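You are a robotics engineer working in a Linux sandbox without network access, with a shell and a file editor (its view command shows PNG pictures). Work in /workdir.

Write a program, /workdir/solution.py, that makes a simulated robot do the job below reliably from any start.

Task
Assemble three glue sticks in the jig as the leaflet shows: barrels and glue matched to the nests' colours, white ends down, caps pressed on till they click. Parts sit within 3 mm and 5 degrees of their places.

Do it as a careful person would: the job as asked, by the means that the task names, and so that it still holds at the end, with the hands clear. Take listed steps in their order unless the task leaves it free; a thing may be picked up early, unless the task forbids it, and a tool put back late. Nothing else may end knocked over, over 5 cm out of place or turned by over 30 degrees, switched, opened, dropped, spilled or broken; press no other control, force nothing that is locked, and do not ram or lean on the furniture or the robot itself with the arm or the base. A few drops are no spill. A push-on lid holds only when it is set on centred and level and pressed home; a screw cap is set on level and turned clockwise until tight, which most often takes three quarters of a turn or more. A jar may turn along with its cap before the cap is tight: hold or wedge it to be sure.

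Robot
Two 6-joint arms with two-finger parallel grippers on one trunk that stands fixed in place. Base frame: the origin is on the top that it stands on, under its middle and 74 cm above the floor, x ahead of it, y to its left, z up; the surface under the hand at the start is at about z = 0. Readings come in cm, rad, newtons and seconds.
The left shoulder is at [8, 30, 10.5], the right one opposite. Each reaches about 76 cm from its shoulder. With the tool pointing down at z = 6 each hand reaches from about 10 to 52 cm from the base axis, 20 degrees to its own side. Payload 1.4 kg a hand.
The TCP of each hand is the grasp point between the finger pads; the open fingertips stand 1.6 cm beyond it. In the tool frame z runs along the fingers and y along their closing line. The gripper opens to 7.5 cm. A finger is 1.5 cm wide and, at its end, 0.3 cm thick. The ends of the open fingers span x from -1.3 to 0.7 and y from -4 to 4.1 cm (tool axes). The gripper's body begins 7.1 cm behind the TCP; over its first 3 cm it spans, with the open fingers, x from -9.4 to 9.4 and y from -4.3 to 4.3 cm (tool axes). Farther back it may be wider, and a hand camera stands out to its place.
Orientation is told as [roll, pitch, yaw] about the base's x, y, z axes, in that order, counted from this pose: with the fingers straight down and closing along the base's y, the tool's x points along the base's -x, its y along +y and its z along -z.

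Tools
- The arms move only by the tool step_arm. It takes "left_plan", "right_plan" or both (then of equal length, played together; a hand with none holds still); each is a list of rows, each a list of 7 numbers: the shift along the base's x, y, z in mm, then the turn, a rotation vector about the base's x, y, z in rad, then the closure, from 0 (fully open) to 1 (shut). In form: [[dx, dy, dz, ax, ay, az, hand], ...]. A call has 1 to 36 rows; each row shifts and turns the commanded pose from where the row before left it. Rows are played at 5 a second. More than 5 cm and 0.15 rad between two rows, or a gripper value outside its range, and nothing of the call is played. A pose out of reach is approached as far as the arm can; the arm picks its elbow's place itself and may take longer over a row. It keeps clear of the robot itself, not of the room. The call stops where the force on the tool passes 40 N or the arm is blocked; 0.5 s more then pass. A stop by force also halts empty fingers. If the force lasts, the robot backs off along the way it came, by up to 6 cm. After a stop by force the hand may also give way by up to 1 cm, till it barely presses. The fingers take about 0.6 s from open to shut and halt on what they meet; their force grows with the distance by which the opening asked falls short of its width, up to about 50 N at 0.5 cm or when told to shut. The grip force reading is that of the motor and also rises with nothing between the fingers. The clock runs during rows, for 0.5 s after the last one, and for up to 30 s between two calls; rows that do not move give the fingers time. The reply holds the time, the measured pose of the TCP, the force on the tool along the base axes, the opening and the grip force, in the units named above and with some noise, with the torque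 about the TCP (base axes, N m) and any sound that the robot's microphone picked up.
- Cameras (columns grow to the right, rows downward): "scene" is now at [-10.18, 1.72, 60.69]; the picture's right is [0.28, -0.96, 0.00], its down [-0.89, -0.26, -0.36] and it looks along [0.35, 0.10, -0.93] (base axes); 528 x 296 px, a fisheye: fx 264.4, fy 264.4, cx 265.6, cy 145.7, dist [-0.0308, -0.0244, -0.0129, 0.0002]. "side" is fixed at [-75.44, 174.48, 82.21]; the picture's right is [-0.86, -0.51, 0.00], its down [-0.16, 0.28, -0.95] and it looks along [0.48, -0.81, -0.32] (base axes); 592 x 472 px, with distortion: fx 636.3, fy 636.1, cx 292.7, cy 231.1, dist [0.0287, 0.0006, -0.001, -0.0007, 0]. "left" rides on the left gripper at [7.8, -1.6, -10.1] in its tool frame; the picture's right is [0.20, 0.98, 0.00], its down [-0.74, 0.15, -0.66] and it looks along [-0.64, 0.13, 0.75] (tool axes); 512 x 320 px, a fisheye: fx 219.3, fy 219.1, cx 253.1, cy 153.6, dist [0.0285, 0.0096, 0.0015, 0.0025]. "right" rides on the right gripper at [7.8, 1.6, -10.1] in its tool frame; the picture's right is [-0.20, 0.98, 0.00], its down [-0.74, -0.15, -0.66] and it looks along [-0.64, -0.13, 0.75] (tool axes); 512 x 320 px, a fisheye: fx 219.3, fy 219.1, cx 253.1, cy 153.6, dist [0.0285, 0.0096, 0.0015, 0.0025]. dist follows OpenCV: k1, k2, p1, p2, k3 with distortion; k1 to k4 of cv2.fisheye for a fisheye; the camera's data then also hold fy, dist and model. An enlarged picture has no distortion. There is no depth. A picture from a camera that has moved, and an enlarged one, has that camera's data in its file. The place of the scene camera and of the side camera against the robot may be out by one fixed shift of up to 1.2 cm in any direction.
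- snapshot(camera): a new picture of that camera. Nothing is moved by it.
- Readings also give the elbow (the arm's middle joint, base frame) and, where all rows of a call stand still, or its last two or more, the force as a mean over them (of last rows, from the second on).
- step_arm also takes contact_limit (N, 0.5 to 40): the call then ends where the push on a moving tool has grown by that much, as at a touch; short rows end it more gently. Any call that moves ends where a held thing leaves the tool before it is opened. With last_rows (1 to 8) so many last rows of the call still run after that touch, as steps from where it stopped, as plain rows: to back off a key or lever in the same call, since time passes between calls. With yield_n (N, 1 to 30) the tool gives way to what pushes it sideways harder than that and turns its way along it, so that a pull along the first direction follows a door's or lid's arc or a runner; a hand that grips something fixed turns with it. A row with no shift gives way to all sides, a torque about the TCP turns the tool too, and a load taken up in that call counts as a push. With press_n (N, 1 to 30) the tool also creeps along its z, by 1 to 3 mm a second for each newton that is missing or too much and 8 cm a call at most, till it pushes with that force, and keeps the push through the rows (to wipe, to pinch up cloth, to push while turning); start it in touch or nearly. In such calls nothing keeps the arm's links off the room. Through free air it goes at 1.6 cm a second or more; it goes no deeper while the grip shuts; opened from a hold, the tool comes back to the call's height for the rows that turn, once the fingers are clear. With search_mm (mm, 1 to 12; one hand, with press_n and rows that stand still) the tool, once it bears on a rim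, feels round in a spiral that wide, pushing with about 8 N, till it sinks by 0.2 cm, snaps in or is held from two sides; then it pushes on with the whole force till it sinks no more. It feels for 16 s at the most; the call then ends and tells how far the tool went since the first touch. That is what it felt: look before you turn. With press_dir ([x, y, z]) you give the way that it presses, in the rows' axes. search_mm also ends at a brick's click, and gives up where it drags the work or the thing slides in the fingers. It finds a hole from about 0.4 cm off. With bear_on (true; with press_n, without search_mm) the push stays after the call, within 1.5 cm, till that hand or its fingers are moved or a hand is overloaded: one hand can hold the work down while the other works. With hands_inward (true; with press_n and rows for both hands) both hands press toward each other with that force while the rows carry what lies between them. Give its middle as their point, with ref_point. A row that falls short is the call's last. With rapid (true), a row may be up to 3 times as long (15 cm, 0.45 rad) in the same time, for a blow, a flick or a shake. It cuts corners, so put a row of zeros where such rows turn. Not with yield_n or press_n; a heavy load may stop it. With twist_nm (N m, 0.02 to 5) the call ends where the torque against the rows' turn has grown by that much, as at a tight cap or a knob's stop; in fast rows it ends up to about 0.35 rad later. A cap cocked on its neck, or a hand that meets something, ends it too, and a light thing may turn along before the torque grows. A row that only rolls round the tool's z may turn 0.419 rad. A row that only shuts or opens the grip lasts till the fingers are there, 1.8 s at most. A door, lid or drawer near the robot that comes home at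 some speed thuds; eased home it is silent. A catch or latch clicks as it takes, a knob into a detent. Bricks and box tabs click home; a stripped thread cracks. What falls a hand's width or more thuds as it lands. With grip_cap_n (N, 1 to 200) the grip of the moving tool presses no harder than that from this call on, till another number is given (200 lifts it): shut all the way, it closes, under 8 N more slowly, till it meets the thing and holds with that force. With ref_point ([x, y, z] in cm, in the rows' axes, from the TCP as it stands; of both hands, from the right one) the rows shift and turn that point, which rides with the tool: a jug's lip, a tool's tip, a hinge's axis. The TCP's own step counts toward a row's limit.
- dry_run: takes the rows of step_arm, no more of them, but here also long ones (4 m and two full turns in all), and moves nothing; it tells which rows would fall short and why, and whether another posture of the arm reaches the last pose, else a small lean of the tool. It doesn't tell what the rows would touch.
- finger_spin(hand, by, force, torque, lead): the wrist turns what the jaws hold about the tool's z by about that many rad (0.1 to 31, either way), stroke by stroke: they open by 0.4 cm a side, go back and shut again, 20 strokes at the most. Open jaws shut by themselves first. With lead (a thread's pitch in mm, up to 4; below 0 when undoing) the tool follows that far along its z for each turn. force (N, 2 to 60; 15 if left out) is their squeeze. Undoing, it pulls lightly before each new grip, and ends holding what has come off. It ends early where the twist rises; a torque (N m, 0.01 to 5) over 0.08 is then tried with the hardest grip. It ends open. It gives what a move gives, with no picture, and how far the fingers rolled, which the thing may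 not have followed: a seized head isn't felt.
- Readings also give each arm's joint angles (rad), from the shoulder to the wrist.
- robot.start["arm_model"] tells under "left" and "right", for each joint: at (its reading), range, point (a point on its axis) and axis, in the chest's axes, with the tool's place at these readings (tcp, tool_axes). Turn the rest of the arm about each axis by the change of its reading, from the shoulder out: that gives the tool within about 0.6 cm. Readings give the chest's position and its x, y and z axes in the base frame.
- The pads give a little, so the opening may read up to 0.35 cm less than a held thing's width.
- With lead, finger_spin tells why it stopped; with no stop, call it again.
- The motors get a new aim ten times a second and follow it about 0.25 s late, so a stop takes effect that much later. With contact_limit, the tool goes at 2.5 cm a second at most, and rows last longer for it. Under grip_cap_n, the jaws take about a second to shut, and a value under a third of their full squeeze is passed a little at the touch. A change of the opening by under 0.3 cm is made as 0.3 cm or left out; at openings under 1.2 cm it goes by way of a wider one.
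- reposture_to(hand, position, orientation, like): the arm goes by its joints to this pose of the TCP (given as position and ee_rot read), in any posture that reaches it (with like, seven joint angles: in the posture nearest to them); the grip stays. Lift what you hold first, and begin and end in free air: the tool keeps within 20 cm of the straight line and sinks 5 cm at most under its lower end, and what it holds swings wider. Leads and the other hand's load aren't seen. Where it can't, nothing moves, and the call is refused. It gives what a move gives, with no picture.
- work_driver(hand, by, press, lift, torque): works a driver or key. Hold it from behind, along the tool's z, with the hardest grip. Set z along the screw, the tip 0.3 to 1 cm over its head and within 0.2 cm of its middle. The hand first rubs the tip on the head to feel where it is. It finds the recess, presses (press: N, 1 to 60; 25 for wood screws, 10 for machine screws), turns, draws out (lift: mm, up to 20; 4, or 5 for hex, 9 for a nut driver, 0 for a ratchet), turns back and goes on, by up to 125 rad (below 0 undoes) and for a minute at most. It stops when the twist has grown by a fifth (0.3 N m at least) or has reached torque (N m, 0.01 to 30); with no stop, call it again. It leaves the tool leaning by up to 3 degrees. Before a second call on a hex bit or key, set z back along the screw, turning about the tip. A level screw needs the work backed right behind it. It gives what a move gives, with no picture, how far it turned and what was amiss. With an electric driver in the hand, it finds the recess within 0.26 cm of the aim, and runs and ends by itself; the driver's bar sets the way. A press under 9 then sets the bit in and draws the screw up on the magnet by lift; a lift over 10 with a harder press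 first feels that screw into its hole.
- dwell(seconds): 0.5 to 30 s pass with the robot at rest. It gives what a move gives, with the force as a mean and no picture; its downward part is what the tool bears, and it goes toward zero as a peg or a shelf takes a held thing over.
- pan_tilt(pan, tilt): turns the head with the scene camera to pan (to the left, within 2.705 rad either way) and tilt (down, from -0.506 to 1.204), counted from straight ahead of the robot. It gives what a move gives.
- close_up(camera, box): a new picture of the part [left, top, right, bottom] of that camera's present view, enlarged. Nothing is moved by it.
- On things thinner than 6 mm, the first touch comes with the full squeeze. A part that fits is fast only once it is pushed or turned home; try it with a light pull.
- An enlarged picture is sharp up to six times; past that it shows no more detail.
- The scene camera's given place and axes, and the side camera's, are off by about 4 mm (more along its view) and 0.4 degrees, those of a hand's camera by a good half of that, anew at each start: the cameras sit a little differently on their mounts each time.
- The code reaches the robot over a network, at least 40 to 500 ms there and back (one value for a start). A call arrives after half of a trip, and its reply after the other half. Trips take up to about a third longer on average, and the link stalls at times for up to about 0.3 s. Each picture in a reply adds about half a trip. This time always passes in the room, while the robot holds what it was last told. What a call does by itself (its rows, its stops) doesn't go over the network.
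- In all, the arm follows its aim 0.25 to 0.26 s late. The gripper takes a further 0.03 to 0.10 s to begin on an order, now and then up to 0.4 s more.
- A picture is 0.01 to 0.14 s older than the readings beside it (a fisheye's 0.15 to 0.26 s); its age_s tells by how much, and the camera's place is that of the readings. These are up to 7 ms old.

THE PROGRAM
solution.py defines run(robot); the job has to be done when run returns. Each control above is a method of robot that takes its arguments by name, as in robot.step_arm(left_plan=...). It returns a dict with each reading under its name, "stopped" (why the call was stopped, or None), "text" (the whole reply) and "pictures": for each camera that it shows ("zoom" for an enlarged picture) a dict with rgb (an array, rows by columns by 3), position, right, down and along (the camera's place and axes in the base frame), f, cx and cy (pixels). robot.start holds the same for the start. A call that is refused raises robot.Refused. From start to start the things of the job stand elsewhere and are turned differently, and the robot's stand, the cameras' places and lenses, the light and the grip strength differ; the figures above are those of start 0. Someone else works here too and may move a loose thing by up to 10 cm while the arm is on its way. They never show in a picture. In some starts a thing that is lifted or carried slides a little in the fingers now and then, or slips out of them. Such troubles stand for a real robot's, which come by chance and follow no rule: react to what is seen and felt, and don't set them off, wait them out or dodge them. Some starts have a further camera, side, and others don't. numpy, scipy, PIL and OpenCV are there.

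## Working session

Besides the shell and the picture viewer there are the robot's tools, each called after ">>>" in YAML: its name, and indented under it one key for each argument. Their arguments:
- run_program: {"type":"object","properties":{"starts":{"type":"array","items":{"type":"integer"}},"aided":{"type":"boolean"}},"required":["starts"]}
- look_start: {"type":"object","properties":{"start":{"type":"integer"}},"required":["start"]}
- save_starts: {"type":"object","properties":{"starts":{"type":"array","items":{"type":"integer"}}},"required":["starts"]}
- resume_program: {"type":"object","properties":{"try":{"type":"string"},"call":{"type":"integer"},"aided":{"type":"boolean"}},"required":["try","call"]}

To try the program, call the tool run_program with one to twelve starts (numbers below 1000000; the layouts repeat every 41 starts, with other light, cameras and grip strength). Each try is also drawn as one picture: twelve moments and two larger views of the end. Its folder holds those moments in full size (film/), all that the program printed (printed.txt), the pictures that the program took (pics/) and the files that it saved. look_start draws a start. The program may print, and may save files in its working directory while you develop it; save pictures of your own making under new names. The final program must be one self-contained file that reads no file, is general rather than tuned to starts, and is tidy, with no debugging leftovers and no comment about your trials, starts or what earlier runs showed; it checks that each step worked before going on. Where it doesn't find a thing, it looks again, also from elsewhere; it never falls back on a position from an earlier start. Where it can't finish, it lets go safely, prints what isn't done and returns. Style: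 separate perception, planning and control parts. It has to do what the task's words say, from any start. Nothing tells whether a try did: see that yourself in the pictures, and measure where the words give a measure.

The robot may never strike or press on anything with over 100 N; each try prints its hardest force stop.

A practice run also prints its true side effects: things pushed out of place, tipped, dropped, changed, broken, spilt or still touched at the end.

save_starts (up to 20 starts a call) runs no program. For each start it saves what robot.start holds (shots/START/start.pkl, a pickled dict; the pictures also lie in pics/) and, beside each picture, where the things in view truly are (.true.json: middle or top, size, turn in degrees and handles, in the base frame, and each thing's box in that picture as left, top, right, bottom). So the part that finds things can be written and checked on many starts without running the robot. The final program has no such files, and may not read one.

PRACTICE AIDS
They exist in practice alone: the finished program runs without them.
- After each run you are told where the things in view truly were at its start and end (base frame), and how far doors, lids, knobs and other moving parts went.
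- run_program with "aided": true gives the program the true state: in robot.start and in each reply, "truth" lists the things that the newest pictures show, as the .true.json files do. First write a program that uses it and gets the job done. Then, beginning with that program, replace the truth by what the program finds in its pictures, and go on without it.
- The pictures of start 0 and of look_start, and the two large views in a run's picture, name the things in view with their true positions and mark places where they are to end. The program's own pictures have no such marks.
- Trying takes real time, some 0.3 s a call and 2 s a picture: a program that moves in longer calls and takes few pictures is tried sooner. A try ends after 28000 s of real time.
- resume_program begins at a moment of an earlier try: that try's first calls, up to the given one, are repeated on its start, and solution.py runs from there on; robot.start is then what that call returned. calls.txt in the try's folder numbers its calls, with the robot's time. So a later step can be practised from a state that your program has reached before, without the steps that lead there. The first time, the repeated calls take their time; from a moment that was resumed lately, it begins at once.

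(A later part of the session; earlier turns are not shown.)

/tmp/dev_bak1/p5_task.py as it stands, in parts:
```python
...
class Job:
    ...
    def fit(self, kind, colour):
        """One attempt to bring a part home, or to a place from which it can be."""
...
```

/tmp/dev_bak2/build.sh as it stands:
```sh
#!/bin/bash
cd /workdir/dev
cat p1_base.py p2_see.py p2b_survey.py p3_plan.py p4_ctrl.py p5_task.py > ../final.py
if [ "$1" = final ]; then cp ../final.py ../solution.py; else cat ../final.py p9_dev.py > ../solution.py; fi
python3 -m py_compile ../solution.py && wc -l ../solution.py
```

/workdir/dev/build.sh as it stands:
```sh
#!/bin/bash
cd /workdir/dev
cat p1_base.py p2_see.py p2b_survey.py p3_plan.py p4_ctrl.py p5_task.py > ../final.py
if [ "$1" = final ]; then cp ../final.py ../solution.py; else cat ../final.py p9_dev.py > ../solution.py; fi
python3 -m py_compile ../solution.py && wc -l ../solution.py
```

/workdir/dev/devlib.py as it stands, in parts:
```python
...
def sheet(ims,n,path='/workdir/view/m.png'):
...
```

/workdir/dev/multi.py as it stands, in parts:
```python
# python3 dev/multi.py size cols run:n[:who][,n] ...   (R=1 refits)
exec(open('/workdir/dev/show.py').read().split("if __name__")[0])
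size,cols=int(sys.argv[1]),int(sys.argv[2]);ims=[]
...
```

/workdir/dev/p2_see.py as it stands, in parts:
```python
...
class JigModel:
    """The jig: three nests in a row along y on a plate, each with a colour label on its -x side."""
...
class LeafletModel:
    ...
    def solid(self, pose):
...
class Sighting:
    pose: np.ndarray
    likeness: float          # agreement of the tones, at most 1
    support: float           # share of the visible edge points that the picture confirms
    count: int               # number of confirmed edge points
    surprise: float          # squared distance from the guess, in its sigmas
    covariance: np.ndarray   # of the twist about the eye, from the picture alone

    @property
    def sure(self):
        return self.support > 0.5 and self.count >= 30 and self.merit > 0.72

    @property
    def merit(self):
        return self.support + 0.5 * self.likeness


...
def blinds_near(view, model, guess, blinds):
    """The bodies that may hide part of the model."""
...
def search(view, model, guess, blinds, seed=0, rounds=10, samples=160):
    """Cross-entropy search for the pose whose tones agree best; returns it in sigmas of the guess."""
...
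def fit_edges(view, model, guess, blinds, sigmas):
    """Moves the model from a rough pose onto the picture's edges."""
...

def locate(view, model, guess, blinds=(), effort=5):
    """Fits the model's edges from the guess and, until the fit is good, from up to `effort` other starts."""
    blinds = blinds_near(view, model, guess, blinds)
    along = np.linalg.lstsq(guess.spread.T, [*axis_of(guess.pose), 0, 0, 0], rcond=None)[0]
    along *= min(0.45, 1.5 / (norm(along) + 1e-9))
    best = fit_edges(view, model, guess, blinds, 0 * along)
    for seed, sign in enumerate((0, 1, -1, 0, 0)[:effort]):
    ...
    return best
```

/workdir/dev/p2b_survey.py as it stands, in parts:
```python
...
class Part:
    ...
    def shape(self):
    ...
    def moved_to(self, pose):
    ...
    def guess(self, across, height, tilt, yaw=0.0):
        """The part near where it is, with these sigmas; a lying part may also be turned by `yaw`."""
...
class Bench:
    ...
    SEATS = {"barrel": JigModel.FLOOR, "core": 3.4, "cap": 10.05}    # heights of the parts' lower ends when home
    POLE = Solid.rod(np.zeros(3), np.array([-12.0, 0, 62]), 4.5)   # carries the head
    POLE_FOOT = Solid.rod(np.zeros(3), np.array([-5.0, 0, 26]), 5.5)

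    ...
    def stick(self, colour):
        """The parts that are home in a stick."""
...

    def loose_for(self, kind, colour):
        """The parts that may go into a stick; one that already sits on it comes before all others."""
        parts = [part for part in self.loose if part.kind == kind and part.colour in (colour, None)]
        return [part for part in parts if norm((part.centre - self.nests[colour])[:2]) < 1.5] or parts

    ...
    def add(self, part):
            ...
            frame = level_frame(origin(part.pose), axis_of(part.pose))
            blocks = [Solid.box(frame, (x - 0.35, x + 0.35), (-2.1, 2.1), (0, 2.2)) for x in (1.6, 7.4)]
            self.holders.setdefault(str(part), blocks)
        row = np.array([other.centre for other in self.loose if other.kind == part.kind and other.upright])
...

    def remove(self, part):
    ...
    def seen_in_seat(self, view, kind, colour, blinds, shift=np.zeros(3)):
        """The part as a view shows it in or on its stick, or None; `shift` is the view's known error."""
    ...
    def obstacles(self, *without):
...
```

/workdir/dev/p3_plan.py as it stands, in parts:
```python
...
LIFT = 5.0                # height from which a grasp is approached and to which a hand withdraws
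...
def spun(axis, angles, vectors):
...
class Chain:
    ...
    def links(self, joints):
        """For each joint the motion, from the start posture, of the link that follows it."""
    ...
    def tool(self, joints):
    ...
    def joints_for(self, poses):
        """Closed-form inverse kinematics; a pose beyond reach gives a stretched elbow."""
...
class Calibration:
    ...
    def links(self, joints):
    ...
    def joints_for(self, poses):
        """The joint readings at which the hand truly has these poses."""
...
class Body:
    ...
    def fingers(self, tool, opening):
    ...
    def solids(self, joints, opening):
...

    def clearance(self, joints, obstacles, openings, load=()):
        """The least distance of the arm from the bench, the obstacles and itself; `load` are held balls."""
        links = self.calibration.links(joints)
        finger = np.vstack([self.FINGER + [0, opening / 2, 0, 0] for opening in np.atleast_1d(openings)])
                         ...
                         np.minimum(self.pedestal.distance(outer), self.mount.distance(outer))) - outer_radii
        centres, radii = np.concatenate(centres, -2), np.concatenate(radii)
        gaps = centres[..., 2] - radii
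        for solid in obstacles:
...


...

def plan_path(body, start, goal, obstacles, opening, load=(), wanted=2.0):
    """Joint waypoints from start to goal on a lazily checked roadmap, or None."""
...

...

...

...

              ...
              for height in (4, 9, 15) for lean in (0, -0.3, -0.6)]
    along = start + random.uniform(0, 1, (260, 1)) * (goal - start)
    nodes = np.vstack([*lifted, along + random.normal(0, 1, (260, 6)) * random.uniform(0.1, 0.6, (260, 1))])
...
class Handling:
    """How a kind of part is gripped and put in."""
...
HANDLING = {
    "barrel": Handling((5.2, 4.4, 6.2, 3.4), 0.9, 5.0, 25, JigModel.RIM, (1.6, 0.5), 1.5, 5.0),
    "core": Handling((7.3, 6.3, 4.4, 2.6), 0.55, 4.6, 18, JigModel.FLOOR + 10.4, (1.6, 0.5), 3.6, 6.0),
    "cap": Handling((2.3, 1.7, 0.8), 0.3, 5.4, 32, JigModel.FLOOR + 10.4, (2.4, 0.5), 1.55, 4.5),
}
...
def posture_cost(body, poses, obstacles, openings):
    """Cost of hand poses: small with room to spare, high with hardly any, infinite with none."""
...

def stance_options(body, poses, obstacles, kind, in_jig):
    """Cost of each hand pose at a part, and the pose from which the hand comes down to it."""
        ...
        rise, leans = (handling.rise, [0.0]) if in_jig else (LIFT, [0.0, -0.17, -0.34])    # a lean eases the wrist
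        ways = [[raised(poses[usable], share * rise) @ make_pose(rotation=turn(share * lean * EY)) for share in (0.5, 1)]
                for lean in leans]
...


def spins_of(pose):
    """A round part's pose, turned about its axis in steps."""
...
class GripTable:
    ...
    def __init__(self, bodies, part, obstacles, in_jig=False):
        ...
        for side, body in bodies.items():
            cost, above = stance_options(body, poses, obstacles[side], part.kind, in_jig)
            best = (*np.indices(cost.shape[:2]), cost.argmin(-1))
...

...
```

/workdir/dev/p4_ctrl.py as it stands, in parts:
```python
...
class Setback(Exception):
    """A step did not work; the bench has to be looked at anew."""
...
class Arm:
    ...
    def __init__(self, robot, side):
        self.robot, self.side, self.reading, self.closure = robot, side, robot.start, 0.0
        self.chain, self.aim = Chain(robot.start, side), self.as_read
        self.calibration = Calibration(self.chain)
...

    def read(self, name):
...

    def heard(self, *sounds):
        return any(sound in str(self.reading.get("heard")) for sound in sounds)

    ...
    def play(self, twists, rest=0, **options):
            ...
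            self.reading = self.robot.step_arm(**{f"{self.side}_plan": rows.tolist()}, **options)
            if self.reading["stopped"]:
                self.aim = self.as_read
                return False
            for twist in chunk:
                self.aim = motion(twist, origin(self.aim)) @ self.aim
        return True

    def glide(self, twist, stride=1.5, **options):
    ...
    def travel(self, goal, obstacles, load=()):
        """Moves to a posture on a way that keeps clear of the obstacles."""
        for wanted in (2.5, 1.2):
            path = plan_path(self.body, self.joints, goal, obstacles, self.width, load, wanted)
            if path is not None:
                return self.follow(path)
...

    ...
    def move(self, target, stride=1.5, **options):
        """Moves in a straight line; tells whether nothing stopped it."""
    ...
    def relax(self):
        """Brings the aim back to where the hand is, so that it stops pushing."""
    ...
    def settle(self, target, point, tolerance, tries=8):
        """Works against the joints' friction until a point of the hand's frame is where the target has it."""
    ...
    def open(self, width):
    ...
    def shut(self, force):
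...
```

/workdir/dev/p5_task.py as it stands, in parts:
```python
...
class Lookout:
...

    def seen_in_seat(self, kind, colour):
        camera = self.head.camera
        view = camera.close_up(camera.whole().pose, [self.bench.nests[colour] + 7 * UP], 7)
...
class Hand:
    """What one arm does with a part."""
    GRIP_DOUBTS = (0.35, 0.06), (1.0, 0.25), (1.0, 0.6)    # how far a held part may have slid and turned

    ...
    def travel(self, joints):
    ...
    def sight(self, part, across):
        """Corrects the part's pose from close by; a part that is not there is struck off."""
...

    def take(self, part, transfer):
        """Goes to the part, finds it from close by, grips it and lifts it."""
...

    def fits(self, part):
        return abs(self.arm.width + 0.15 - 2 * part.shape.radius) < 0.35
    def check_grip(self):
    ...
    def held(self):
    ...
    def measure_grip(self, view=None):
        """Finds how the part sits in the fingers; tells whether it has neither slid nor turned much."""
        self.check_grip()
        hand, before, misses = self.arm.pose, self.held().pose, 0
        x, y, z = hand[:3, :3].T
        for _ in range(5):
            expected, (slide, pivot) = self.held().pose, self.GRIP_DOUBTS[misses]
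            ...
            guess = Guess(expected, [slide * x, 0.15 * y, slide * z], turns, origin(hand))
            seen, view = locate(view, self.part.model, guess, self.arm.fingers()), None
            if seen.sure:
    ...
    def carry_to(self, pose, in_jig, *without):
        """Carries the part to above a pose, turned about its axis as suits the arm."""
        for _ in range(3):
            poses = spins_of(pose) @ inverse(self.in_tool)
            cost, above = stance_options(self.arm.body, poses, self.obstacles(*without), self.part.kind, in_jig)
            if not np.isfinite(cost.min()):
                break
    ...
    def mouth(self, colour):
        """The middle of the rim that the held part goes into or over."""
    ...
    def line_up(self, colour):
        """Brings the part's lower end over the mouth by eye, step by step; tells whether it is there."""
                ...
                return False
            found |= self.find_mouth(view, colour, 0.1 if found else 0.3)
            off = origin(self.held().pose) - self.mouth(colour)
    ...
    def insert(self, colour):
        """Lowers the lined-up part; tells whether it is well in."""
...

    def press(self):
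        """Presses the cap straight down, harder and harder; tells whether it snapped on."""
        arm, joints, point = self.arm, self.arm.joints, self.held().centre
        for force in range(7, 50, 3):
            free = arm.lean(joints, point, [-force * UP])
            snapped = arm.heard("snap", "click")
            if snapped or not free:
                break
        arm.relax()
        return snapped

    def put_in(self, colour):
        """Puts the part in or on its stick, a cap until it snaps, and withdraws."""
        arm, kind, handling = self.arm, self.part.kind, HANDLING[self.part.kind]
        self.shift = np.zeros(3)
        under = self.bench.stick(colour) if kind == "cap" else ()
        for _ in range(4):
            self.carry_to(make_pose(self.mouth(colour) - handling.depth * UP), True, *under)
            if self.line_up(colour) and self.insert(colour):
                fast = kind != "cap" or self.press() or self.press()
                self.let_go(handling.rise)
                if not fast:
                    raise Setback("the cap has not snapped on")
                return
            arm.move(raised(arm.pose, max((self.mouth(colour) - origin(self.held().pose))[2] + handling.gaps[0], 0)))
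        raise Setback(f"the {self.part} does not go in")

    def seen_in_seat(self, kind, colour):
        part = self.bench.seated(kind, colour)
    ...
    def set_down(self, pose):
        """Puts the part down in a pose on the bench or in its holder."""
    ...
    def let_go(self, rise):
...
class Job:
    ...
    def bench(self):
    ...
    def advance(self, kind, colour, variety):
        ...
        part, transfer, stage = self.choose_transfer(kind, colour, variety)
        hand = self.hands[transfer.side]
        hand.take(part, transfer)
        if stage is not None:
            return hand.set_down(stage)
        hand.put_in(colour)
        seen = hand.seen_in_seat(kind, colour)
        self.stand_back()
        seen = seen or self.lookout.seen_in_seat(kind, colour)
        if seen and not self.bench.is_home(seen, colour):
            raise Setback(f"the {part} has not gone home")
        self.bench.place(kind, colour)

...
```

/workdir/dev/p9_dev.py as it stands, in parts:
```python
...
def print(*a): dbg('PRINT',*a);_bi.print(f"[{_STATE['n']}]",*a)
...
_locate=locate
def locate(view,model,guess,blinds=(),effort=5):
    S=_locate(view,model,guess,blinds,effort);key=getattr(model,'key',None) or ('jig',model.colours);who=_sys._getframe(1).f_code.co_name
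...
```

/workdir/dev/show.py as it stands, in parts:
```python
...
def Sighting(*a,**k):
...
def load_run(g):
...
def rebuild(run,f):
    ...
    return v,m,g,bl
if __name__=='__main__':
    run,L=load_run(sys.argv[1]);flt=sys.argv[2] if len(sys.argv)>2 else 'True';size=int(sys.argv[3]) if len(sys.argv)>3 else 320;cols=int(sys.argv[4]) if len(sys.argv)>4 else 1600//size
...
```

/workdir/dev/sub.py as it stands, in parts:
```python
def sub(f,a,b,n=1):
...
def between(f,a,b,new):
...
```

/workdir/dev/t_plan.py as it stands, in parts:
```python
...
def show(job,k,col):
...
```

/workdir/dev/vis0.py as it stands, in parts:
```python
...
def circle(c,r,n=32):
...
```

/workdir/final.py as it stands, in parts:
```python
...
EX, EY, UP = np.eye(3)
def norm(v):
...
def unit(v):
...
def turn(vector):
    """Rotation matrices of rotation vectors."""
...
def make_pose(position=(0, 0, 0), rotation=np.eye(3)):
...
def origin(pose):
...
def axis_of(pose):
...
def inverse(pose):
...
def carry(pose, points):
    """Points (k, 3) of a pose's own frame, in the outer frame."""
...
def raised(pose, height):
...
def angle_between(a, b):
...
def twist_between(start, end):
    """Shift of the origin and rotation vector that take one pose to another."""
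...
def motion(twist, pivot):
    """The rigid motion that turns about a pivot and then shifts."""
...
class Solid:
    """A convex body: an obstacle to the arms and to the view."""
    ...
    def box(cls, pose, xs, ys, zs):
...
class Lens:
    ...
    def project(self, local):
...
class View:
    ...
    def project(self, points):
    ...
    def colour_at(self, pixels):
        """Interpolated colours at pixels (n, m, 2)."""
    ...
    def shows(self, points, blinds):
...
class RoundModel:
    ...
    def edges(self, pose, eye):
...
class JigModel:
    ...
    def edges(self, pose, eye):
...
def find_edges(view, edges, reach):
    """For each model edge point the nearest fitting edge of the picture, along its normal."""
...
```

View /workdir/view/m.png

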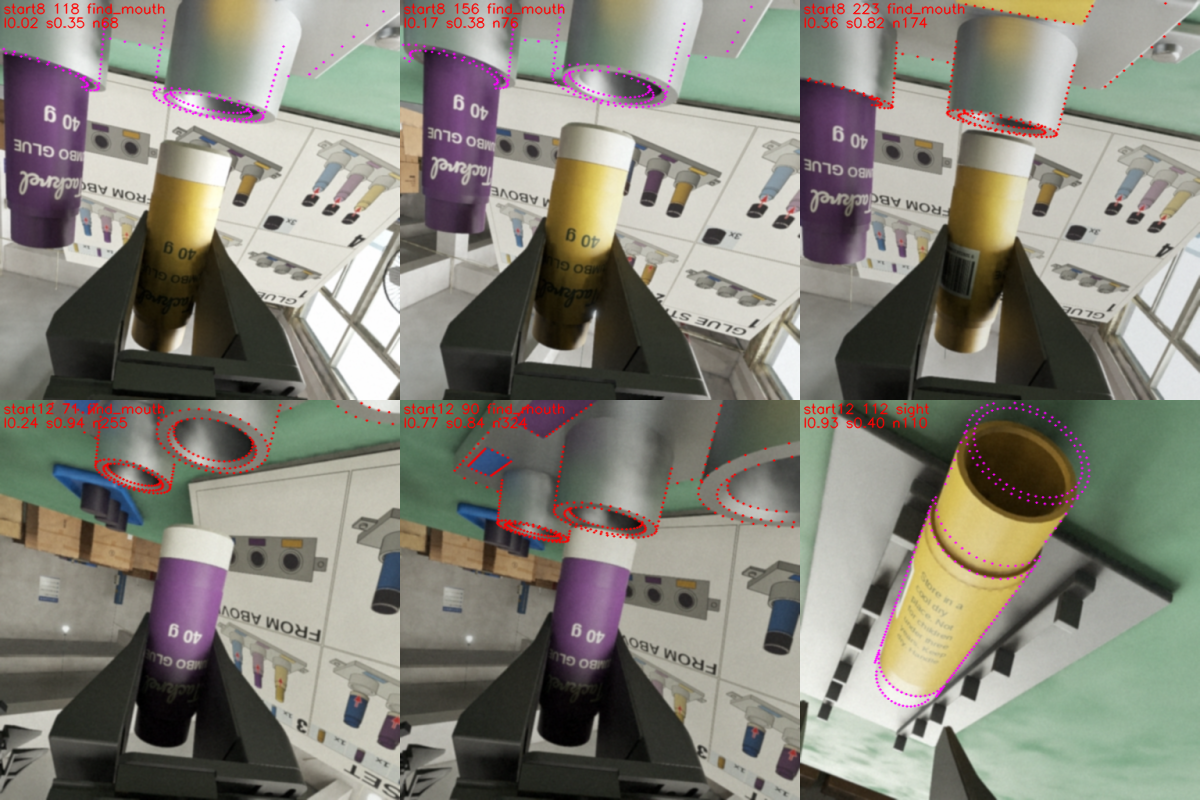

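```bash
cd /workdir; rm -rf /tmp/dev_bak3; cp -r dev /tmp/dev_bak3; cat dev/sub.py; cat > /tmp/e.py <<'EOF'
exec(open('/workdir/dev/sub.py').read())
# ---- perception
s=open('/workdir/dev/p2_see.py').read()
s=s[:s.index('def locate(')]+'''def other_starts(view, model, guess, blinds):
    """Rough poses, in sigmas of the guess, from which an edge fit may succeed; the likeliest first."""
    yield search(view, model, guess, blinds)
    along = np.linalg.lstsq(guess.spread.T, [*axis_of(guess.pose), 0, 0, 0], rcond=None)[0]
    steps = [along * min(0.45, 1.5 / (norm(along) + 1e-9)), *1.6 * np.eye(len(along))[:3], 1.2 * unit(along), 2.4 * unit(along)]
    yield from (sign * step for step in steps for sign in (1, -1))
    yield from (search(view, model, guess, blinds, seed) for seed in (1, 2))


def locate(view, model, guess, blinds=(), effort=None):
    """Fits the model's edges from the guess and, until the fit is good, from up to `effort` other starts."""
    blinds = blinds_near(view, model, guess, blinds)
    best = fit_edges(view, model, guess, blinds, np.zeros(len(guess.spread)))
    starts = itertools.islice(other_starts(view, model, guess, blinds), effort)
    for count in itertools.count():
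        if best.sure and best.support > (0.85 if count < 3 else 0.7) or (start := next(starts, None)) is None:
            return best
        best = max(best, fit_edges(view, model, guess, blinds, start), key=lambda fit: fit.merit - 0.01 * fit.surprise)
'''
open('/workdir/dev/p2_see.py','w').write(s)
sub('p9_dev.py','def locate(view,model,guess,blinds=(),effort=5):','def locate(view,model,guess,blinds=(),effort=None):')
sub('p2b_survey.py','''            blocks = [Solid.box(frame, (x - 0.35, x + 0.35), (-2.1, 2.1), (0, 2.2)) for x in (1.6, 7.4)]
''','''            rail_and_pegs = ((-3.25, 3.25), (0, 1.0)), ((-2.15, -1.7), (0, 2.2)), ((1.7, 2.15), (0, 2.2))
            blocks = [Solid.box(frame, (x - 0.35, x + 0.35), ys, zs) for x in (1.6, 7.4) for ys, zs in rail_and_pegs]
''')
sub('p2b_survey.py',"np.array([-12.0, 0, 62]), 4.5)   # carries","np.array([-12.0, 0, 62]), 5.7)   # carries")
# ---- planning
sub('p3_plan.py','''    def clearance(self, joints, obstacles, openings, load=()):
        """The least distance of the arm from the bench, the obstacles and itself; `load` are held balls."""
''','''    def clearance(self, joints, obstacles, openings, load=(), headroom=None):
        """The least distance of the arm from the bench, the obstacles and itself.

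        `load` are held balls; `headroom` is kept free under them and under the fingers.
        """
''')
sub('p3_plan.py','''        centres, radii = np.concatenate(centres, -2), np.concatenate(radii)
''','''        if headroom is not None:
            centres.append(centres[0][..., len(self.hand):, :] - np.multiply.outer(headroom, UP)[..., None, :])
            radii.append(radii[0][len(self.hand):])
        centres, radii = np.concatenate(centres, -2), np.concatenate(radii)
''')
between('p3_plan.py','def plan_path(','    along = start + random','''def plan_path(body, start, goal, obstacles, opening, load, wanted, headroom):
    """Joint waypoints from start to goal on a lazily checked roadmap, or None.

    The wanted clearance and headroom are asked for more and more as the hand gets aside of the two ends.
    """
    chain, random = body.calibration.chain, np.random.default_rng(0)

    def clearance(joints, headroom=None):
        wrist = carry(chain.links(joints)[-1], [chain.wrist])[..., 0, :] - chain.points[0]
        ahead = spun(chain.axes[0], joints[..., 0] - chain.home[0], unit((chain.wrist - chain.points[0]) * [1, 1, 0]))
        return np.minimum(body.clearance(joints, obstacles, opening, load, headroom), np.sum(wrist * ahead, -1) - 5)

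    ends = np.array([start, goal])
    end_gaps, end_poses = clearance(ends), chain.tool(ends)

    def free(joints):
        aside = norm((origin(chain.tool(joints))[:, None] - origin(end_poses))[..., :2])
        needed = np.minimum(wanted, (end_gaps - 0.25 + 0.08 * wanted * aside).min(1))
        return clearance(joints, np.clip(0.7 * aside.min(1) - 0.5, 0, headroom)) >= needed

    lifted = [chain.joints_for(raised(end_poses, height) @ make_pose(rotation=turn(lean * EY)))
              for height in (4, 9, 15) for lean in (0, -0.3, -0.6)]
''')
sub('p3_plan.py','"core": Handling((7.3, 6.3, 4.4, 2.6), 0.55, 4.6, 18, JigModel.FLOOR + 10.4, (1.6, 0.5), 3.6, 6.0)','"core": Handling((5.9, 7.2, 4.4, 2.6), 0.55, 4.6, 18, JigModel.FLOOR + 10.4, (1.6, 0.5), 3.0, 5.5)')
between('p3_plan.py','def stance_options(','        ways = [[raised(','''def stance_options(body, poses, obstacles, part, in_jig):
    """Cost of each hand pose at a part, and the pose from which the hand comes down to it."""
    handling, slant = HANDLING[part.kind], np.abs(poses[..., 2, 1])
    tried = (slant < 0.3) & (angle_between(axis_of(poses), -UP) < (1.9 if in_jig else 1.25))
    cost, above = np.full(slant.shape, np.inf), poses.copy()
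    cost[tried] = posture_cost(body, poses[tried], obstacles, (handling.opening, 2 * part.shape.radius))
    usable = np.isfinite(cost)
    if usable.any():
        over_top = np.maximum(LIFT, part.solid.high[2] + 3.0 - poses[usable][:, 2, 3])
        rise, leans = (handling.rise, [0.0]) if in_jig else (over_top, [0.0, -0.17, -0.34])    # a lean eases the wrist
''')
sub('p3_plan.py','obstacles[side], part.kind, in_jig)','obstacles[side], part, in_jig)')
# ---- control
sub('p4_ctrl.py','''        self.robot, self.side, self.reading, self.closure = robot, side, robot.start, 0.0
''','''        self.robot, self.side, self.reading, self.closure, self.snaps = robot, side, robot.start, 0.0, 0
''')
between('p4_ctrl.py','    def heard(','    @property\n    def joints','')
sub('p4_ctrl.py','''            if self.reading["stopped"]:
                self.aim = self.as_read
                return False
            for twist in chunk:
                self.aim = motion(twist, origin(self.aim)) @ self.aim
        return True
''','''            self.snaps += any(sound in str(self.reading.get("heard")) for sound in ("snap", "click"))
            for twist in chunk:
                self.aim = motion(twist, origin(self.aim)) @ self.aim
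            if self.reading["stopped"] or "out of reach" in self.reading["text"]:
                self.aim = self.as_read
            if self.reading["stopped"]:
                return False
        return True
''')
sub('p4_ctrl.py','''        for wanted in (2.5, 1.2):
            path = plan_path(self.body, self.joints, goal, obstacles, self.width, load, wanted)
''','''        for wanted, headroom in ((2.5, 4.0), (2.5, 0.0), (1.0, 0.0)):
            path = plan_path(self.body, self.joints, goal, obstacles, self.width, load, wanted, headroom)
''')
# ---- task
sub('p5_task.py','GRIP_DOUBTS = (0.35, 0.06), (1.0, 0.25), (1.0, 0.6)','GRIP_DOUBTS = (0.35, 0.06), (1.2, 0.25), (1.4, 0.6)')
between('p5_task.py','    def take(','    def fits(','''    def grip(self, part, transfer):
        """Goes to the part, finds it from close by and grips it; returns the pose that the hand came down from."""
        arm, handling = self.arm, HANDLING[part.kind]
        arm.open(handling.opening)
        self.travel(arm.calibration.joints_for(transfer.above))
        above, grasp = inverse(part.pose) @ transfer.above, inverse(part.pose) @ transfer.grasp
        self.sight(part, 0.9)
        arm.settle(part.pose @ above, np.zeros(3), 0.2, tries=3)
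        self.sight(part, 0.3)
        self.bench.remove(part)
        if arm.move(raised(part.pose @ grasp, 1.2), contact_limit=12):
            arm.settle(part.pose @ grasp, np.zeros(3), 0.12, tries=4)
            arm.shut(handling.force)
            if self.fits(part):
                self.part, self.in_tool = part, inverse(grasp)
                return part.pose @ above
            arm.open(handling.opening)
        arm.move(part.pose @ above)
        raise Setback(f"the fingers do not get hold of the {part}")

    def take(self, part, transfer):
        self.arm.move(self.grip(part, transfer))
        self.measure_grip()

''')
sub('p5_task.py','seen, view = locate(view, self.part.model, guess, self.arm.fingers()), None','seen, view = locate(view, self.part.model, guess, self.arm.fingers() + self.bench.solids()), None')
sub('p5_task.py','''            poses = spins_of(pose) @ inverse(self.in_tool)
            cost, above = stance_options(self.arm.body, poses, self.obstacles(*without), self.part.kind, in_jig)
''','''            self.check_grip()
            poses = spins_of(pose) @ inverse(self.in_tool)
            cost, above = stance_options(self.arm.body, poses, self.obstacles(*without), self.part.moved_to(pose), in_jig)
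''')
sub('p5_task.py','0.1 if found else 0.3)','0.1 if found else 0.35)')
between('p5_task.py','    def press(','    def seen_in_seat(self, kind, colour):\n        part = self.bench.seated','''    def press(self):
        """Presses the cap straight down, harder and harder; tells whether it snapped on."""
        arm, joints, point, snaps = self.arm, self.arm.joints, self.held().centre, self.arm.snaps
        for force in range(7, 50, 3):
            if not arm.lean(joints, point, [-force * UP]) or arm.snaps > snaps:
                break
        arm.relax()
        return arm.snaps > snaps

    def leave_in(self):
        """Lets go of a part that is in its stick, of a cap after pressing it on."""
        fast = self.part.kind != "cap" or self.press() or self.press()
        self.let_go(HANDLING[self.part.kind].rise)
        if not fast:
            raise Setback("the cap has not snapped on")

    def put_in(self, colour):
        """Brings the part into or over the mouth that takes it."""
        arm, handling = self.arm, HANDLING[self.part.kind]
        under = self.bench.stick(colour) if self.part.kind == "cap" else ()
        for _ in range(4):
            self.carry_to(make_pose(self.mouth(colour) - handling.depth * UP), True, *under)
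            if self.line_up(colour) and self.insert(colour):
                return
            arm.move(raised(arm.pose, max((self.mouth(colour) - origin(self.held().pose))[2] + handling.gaps[0], 0)))
        raise Setback(f"the {self.part} does not go in")

''')
sub('p5_task.py','''        hand = self.hands[transfer.side]
        hand.take(part, transfer)
        if stage is not None:
            return hand.set_down(stage)
        hand.put_in(colour)
''','''        hand = self.hands[transfer.side]
        hand.shift = np.zeros(3)
        if kind == "cap" and self.bench.sits_on(part, colour):
            hand.grip(part, transfer)
        else:
            hand.take(part, transfer)
            if stage is not None:
                return hand.set_down(stage)
            hand.put_in(colour)
        hand.leave_in()
''')
sub('p2b_survey.py','''    def loose_for(self, kind, colour):''','''    def sits_on(self, part, colour):
        return part.upright and norm((part.centre - self.nests[colour])[:2]) < 1.0

    def loose_for(self, kind, colour):''')
sub('p2b_survey.py','if norm((part.centre - self.nests[colour])[:2]) < 1.5] or parts','if self.sits_on(part, colour)] or parts')
EOF
python3 /tmp/e.py && dev/build.sh && R=1 python3 dev/multi.py 300 4 016_start8:111,118,156:find_mouth 016_start12:112 016_start12:37,38 016_start39:207,208,209,210,211,212 2>&1 | tail -3; grep -n "NO measure" runs/016_start39/out.txt runs/015_start24/out.txt | cut -c1-190
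```

```text
def sub(f,a,b,n=1):
    f='/workdir/dev/'+f+'.py';s=open(f).read();assert s.count(a)>=1,('missing',f,a);assert n==0 or s.count(a)==n,('count',s.count(a),f,a);open(f,'w').write(s.replace(a,b))
def between(f,a,b,new):
    f='/workdir/dev/'+f+'.py';s=open(f).read();i=s.index(a);j=s.index(b,i+1) if b else len(s);open(f,'w').write(s[:i]+new+s[j:])
runs/016_start39/out.txt:132:[ 203   296]   NO measure_grip core purple like 0.55 sup 0.48 n 73 d [ 0.01  0.34 -0.88] 1.9deg centre [ 21.66 -52.88   8.62] tilt 1.9 true [20.5, -52.9, 6.8] 0
runs/016_start39/out.txt:133:[ 204   296]   NO measure_grip core purple like 0.66 sup 0.49 n 77 d [ 0.09  0.13 -1.6 ] 0.3deg centre [ 21.66 -52.95   7.9 ] tilt 0.3 true [20.5, -52.9, 6.8] 0
runs/016_start39/out.txt:134:[ 205   296]   NO measure_grip core purple like 0.65 sup 0.48 n 76 d [ 0.17 -0.02 -1.48] 2.2deg centre [ 21.67 -52.97   8.01] tilt 2.1 true [20.5, -52.9, 6.8] 0
runs/016_start39/out.txt:135:[ 206   296]   NO measure_grip core purple like 0.71 sup 0.49 n 78 d [ 0.13  0.06 -1.78] 1.2deg centre [ 21.66 -52.96   7.72] tilt 1.1 true [20.5, -52.9, 6.8] 0
runs/016_start39/out.txt:136:[ 207   296]   NO measure_grip core purple like 0.66 sup 0.48 n 75 d [ 0.17 -0.03 -1.47] 2.3deg centre [ 21.67 -52.97   8.03] tilt 2.2 true [20.5, -52.9, 6.8] 0
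runs/016_start39/out.txt:139:[ 211   303]   NO measure_grip core purple like 0.39 sup 0.41 n 61 d [ 0.05  0.33 -0.29] 1.9deg centre [ 21.71 -53.06   9.71] tilt 1.5 true [20.6, -53.0, 7.3] 1
runs/015_start24/out.txt:75:[ 109   189]   NO measure_grip barrel purple like 0.37 sup 0.56 n 84 d [ 0.03  0.05 -0.02] 0.0deg centre [27.12 10.57  9.58] tilt 0.3 true [28.0, 9.9, 9.8] 1
runs/015_start24/out.txt:79:[ 112   192]   NO measure_grip barrel purple like 0.38 sup 0.57 n 86 d [-0.05 -0.   -0.16] 0.9deg centre [27.01 10.59  9.37] tilt 0.1 true [27.9, 10.0, 9.6] 1
runs/015_start24/out.txt:80:[ 113   192]   NO measure_grip barrel purple like 0.38 sup 0.60 n 90 d [-0.04 -0.   -0.16] 1.0deg centre [27.01 10.6   9.37] tilt 0.2 true [27.9, 10.0, 9.6] 1Traceback (most recent call last):
  File "/tmp/e.py", line 24, in <module>
    sub('p9_dev.py','def locate(view,model,guess,blinds=(),effort=5):','def locate(view,model,guess,blinds=(),effort=None):')
    ~~~^^^^^^^^^^^^^^^^^^^^^^^^^^^^^^^^^^^^^^^^^^^^^^^^^^^^^^^^^^^^^^^^^^^^^^^^^^^^^^^^^^^^^^^^^^^^^^^^^^^^^^^^^^^^^^^^^^^^^^
  File "<string>", line 2, in sub
FileNotFoundError: [Errno 2] No such file or directory: '/workdir/dev/p9_dev.py.py'
```

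```bash
cd /workdir; cp /tmp/dev_bak3/p*.py dev/; cat > dev/sub.py <<'EOF'
def _path(f): return '/workdir/dev/'+f+('' if f.endswith('.py') else '.py')
def sub(f,a,b,n=1):
    f=_path(f);s=open(f).read();assert s.count(a)>=1,('missing',f,a);assert n==0 or s.count(a)==n,('count',s.count(a),f,a);open(f,'w').write(s.replace(a,b))
def between(f,a,b,new):
    f=_path(f);s=open(f).read();i=s.index(a);j=s.index(b,i+1) if b else len(s);open(f,'w').write(s[:i]+new+s[j:])
EOF
cat >> /tmp/e.py <<'EOF'
sub('p3_plan.py','''        aside = norm((origin(chain.tool(joints))[:, None] - origin(end_poses))[..., :2])
        needed = np.minimum(wanted, (end_gaps - 0.25 + 0.08 * wanted * aside).min(1))
''','''        ways = twist_between(end_poses, chain.tool(joints)[:, None])
        aside, turned = norm(ways[..., :2]), norm(ways[..., 3:])
        needed = np.minimum(wanted, (end_gaps - 0.25 + wanted * (0.08 * aside + turned)).min(1))
''')
EOF
python3 /tmp/e.py && dev/build.sh && R=1 python3 dev/multi.py 300 4 016_start8:111,118,156:find_mouth 016_start12:112 016_start12:37,38 016_start39:203,204,205 015_start24:109,112,113 2>&1 | tail -3
```

```text
1885 ../solution.py
```

View /workdir/view/m.png

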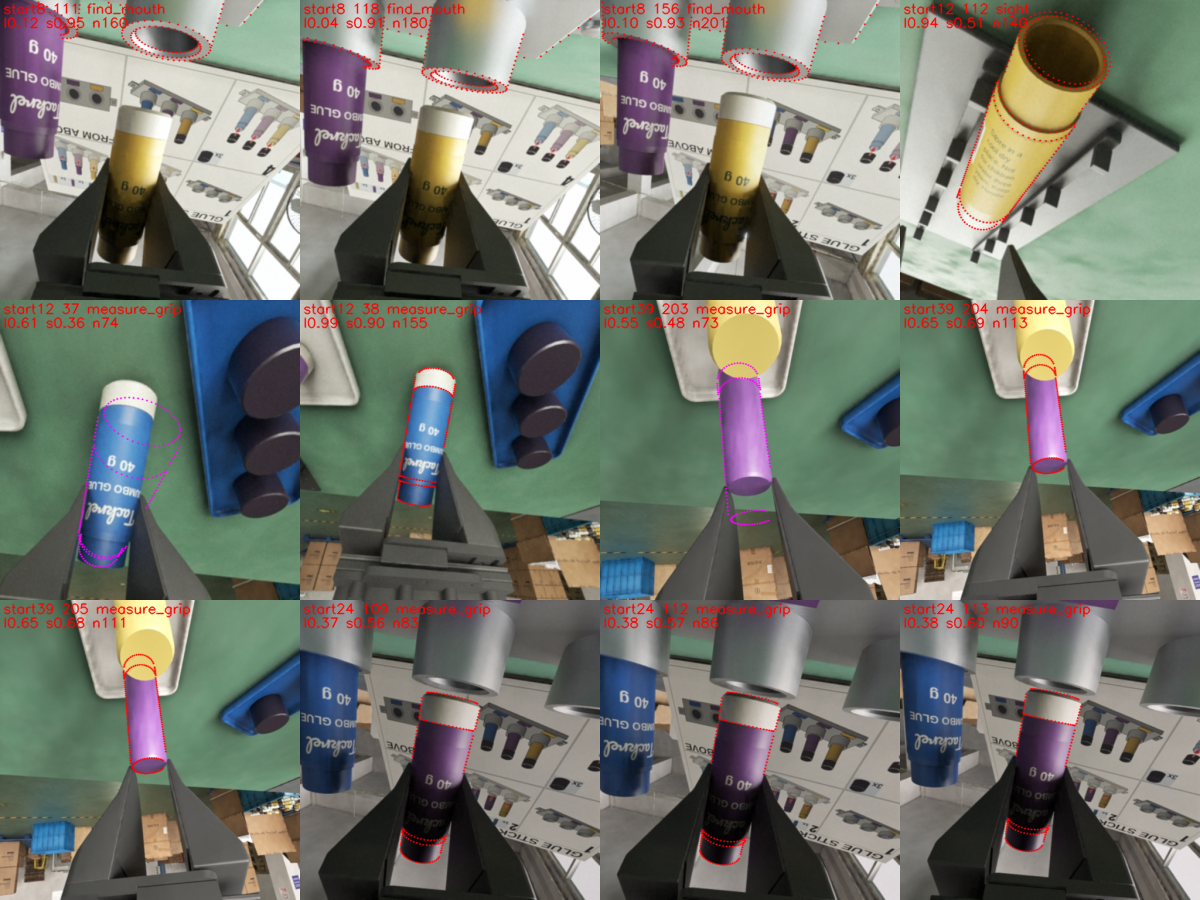

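```bash
cd /workdir; cat > /tmp/p3.py <<'EOF'
exec(open('/workdir/dev/show.py').read().split("if __name__")[0])
for g,ns in (('015_start24',(109,112,113)),('016_start12',(70,71,80,81)),('016_start39',(203,)),):
    run,L=load_run(g)
    for f in L['fits']:
        if f['pic'][0] in ns and f['who']=='measure_grip':
            v,m,gg,bl=rebuild(run,f);S=Sighting(**f['result'])
            e=m.edges(S.pose,v.eye);vis=e.facing&v.shows(e.points,bl);off,nrm,found=find_edges(v,e,2.5)
            px=v.project(e.points);b=v.colour_at(px[:,None]+np.array([-3,0,3])[:,None]*nrm[:,None]).max((1,2))
            ok=found&(np.abs(off)<1.3)
            print(g,f['pic'][0],S.support.round(2),[(lo,int((vis&(b>=lo)&(b<hi)).sum()),int((vis&ok&(b>=lo)&(b<hi)).sum())) for lo,hi in ((0,20),(20,30),(30,40),(40,55),(55,80),(80,256))])
EOF
python3 /tmp/p3.py
```

```text
015_start24 109 0.56 [(0, 14, 6), (20, 3, 3), (30, 2, 2), (40, 2, 1), (55, 7, 5), (80, 121, 69)]
015_start24 112 0.57 [(0, 12, 3), (20, 5, 4), (30, 3, 3), (40, 0, 0), (55, 6, 4), (80, 124, 73)]
015_start24 113 0.6 [(0, 11, 4), (20, 6, 6), (30, 1, 1), (40, 2, 2), (55, 5, 3), (80, 125, 76)]
016_start12 70 0.59 [(0, 27, 5), (20, 3, 2), (30, 1, 0), (40, 16, 4), (55, 12, 6), (80, 91, 72)]
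016_start12 71 0.51 [(0, 26, 8), (20, 2, 0), (30, 2, 1), (40, 23, 2), (55, 6, 5), (80, 106, 68)]
016_start12 80 0.5 [(0, 27, 2), (20, 2, 0), (30, 2, 0), (40, 24, 5), (55, 5, 3), (80, 105, 72)]
016_start12 81 0.54 [(0, 27, 7), (20, 1, 0), (30, 0, 0), (40, 20, 5), (55, 11, 4), (80, 106, 73)]
016_start39 203 0.48 [(0, 0, 0), (20, 0, 0), (30, 0, 0), (40, 0, 0), (55, 10, 1), (80, 141, 74)]
```

```bash
cd /workdir; cat > dev/t_conf.py <<'EOF'
# python3 dev/t_conf.py size cols run:n:who ... confirmed (green) / unconfirmed (red) edge points
exec(open('/workdir/dev/show.py').read().split("if __name__")[0])
size,cols=int(sys.argv[1]),int(sys.argv[2]);ims=[]
for a in sys.argv[3:]:
    g,ns,who=a.split(':');run,L=load_run(g)
    for f in L['fits']:
        if f['pic'][0] in map(int,ns.split(',')) and f['who'].startswith(who):
            v,m,gg,bl=rebuild(run,f);S=locate(v,m,gg,bl)
            ppc=v.lens.focal[0]/norm(origin(gg.pose)-v.eye)
            e=m.edges(S.pose,v.eye);vis=e.facing&v.shows(e.points,bl);off,nrm,found=find_edges(v,e,max(2.5,0.06*ppc))
            px=v.project(e.points);ok=found&(np.abs(off)<max(1.2,0.03*ppc))
            im=np.ascontiguousarray(np.clip(255*(v.image/255)**0.6,0,255).astype('u1')[:,:,::-1])
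            lo,hi=px[vis].min(0),px[vis].max(0);c=(lo+hi)/2;h=(hi-lo).max()/2+12;s=size/(2*h)
            im=cv2.warpAffine(im,np.array([[s,0,-s*(c[0]-h)],[0,s,-s*(c[1]-h)]]),(size,size))
            for p,k in zip((px[vis]-c+h)*s,ok[vis]): cv2.circle(im,(int(p[0]),int(p[1])),2,(0,255,0) if k else (0,0,255),-1)
            cv2.putText(im,f'{g[4:]} {f["pic"][0]} s{S.support:.2f} l{S.likeness:.2f} ppc{ppc:.0f}',(3,13),0,0.45,(0,255,255));ims.append(im)
sheet(ims,min(cols,len(ims)))
EOF
python3 dev/t_conf.py 450 3 015_start24:112:meas 016_start12:80:meas 016_start12:112:sight
```

```text
(no output)
```

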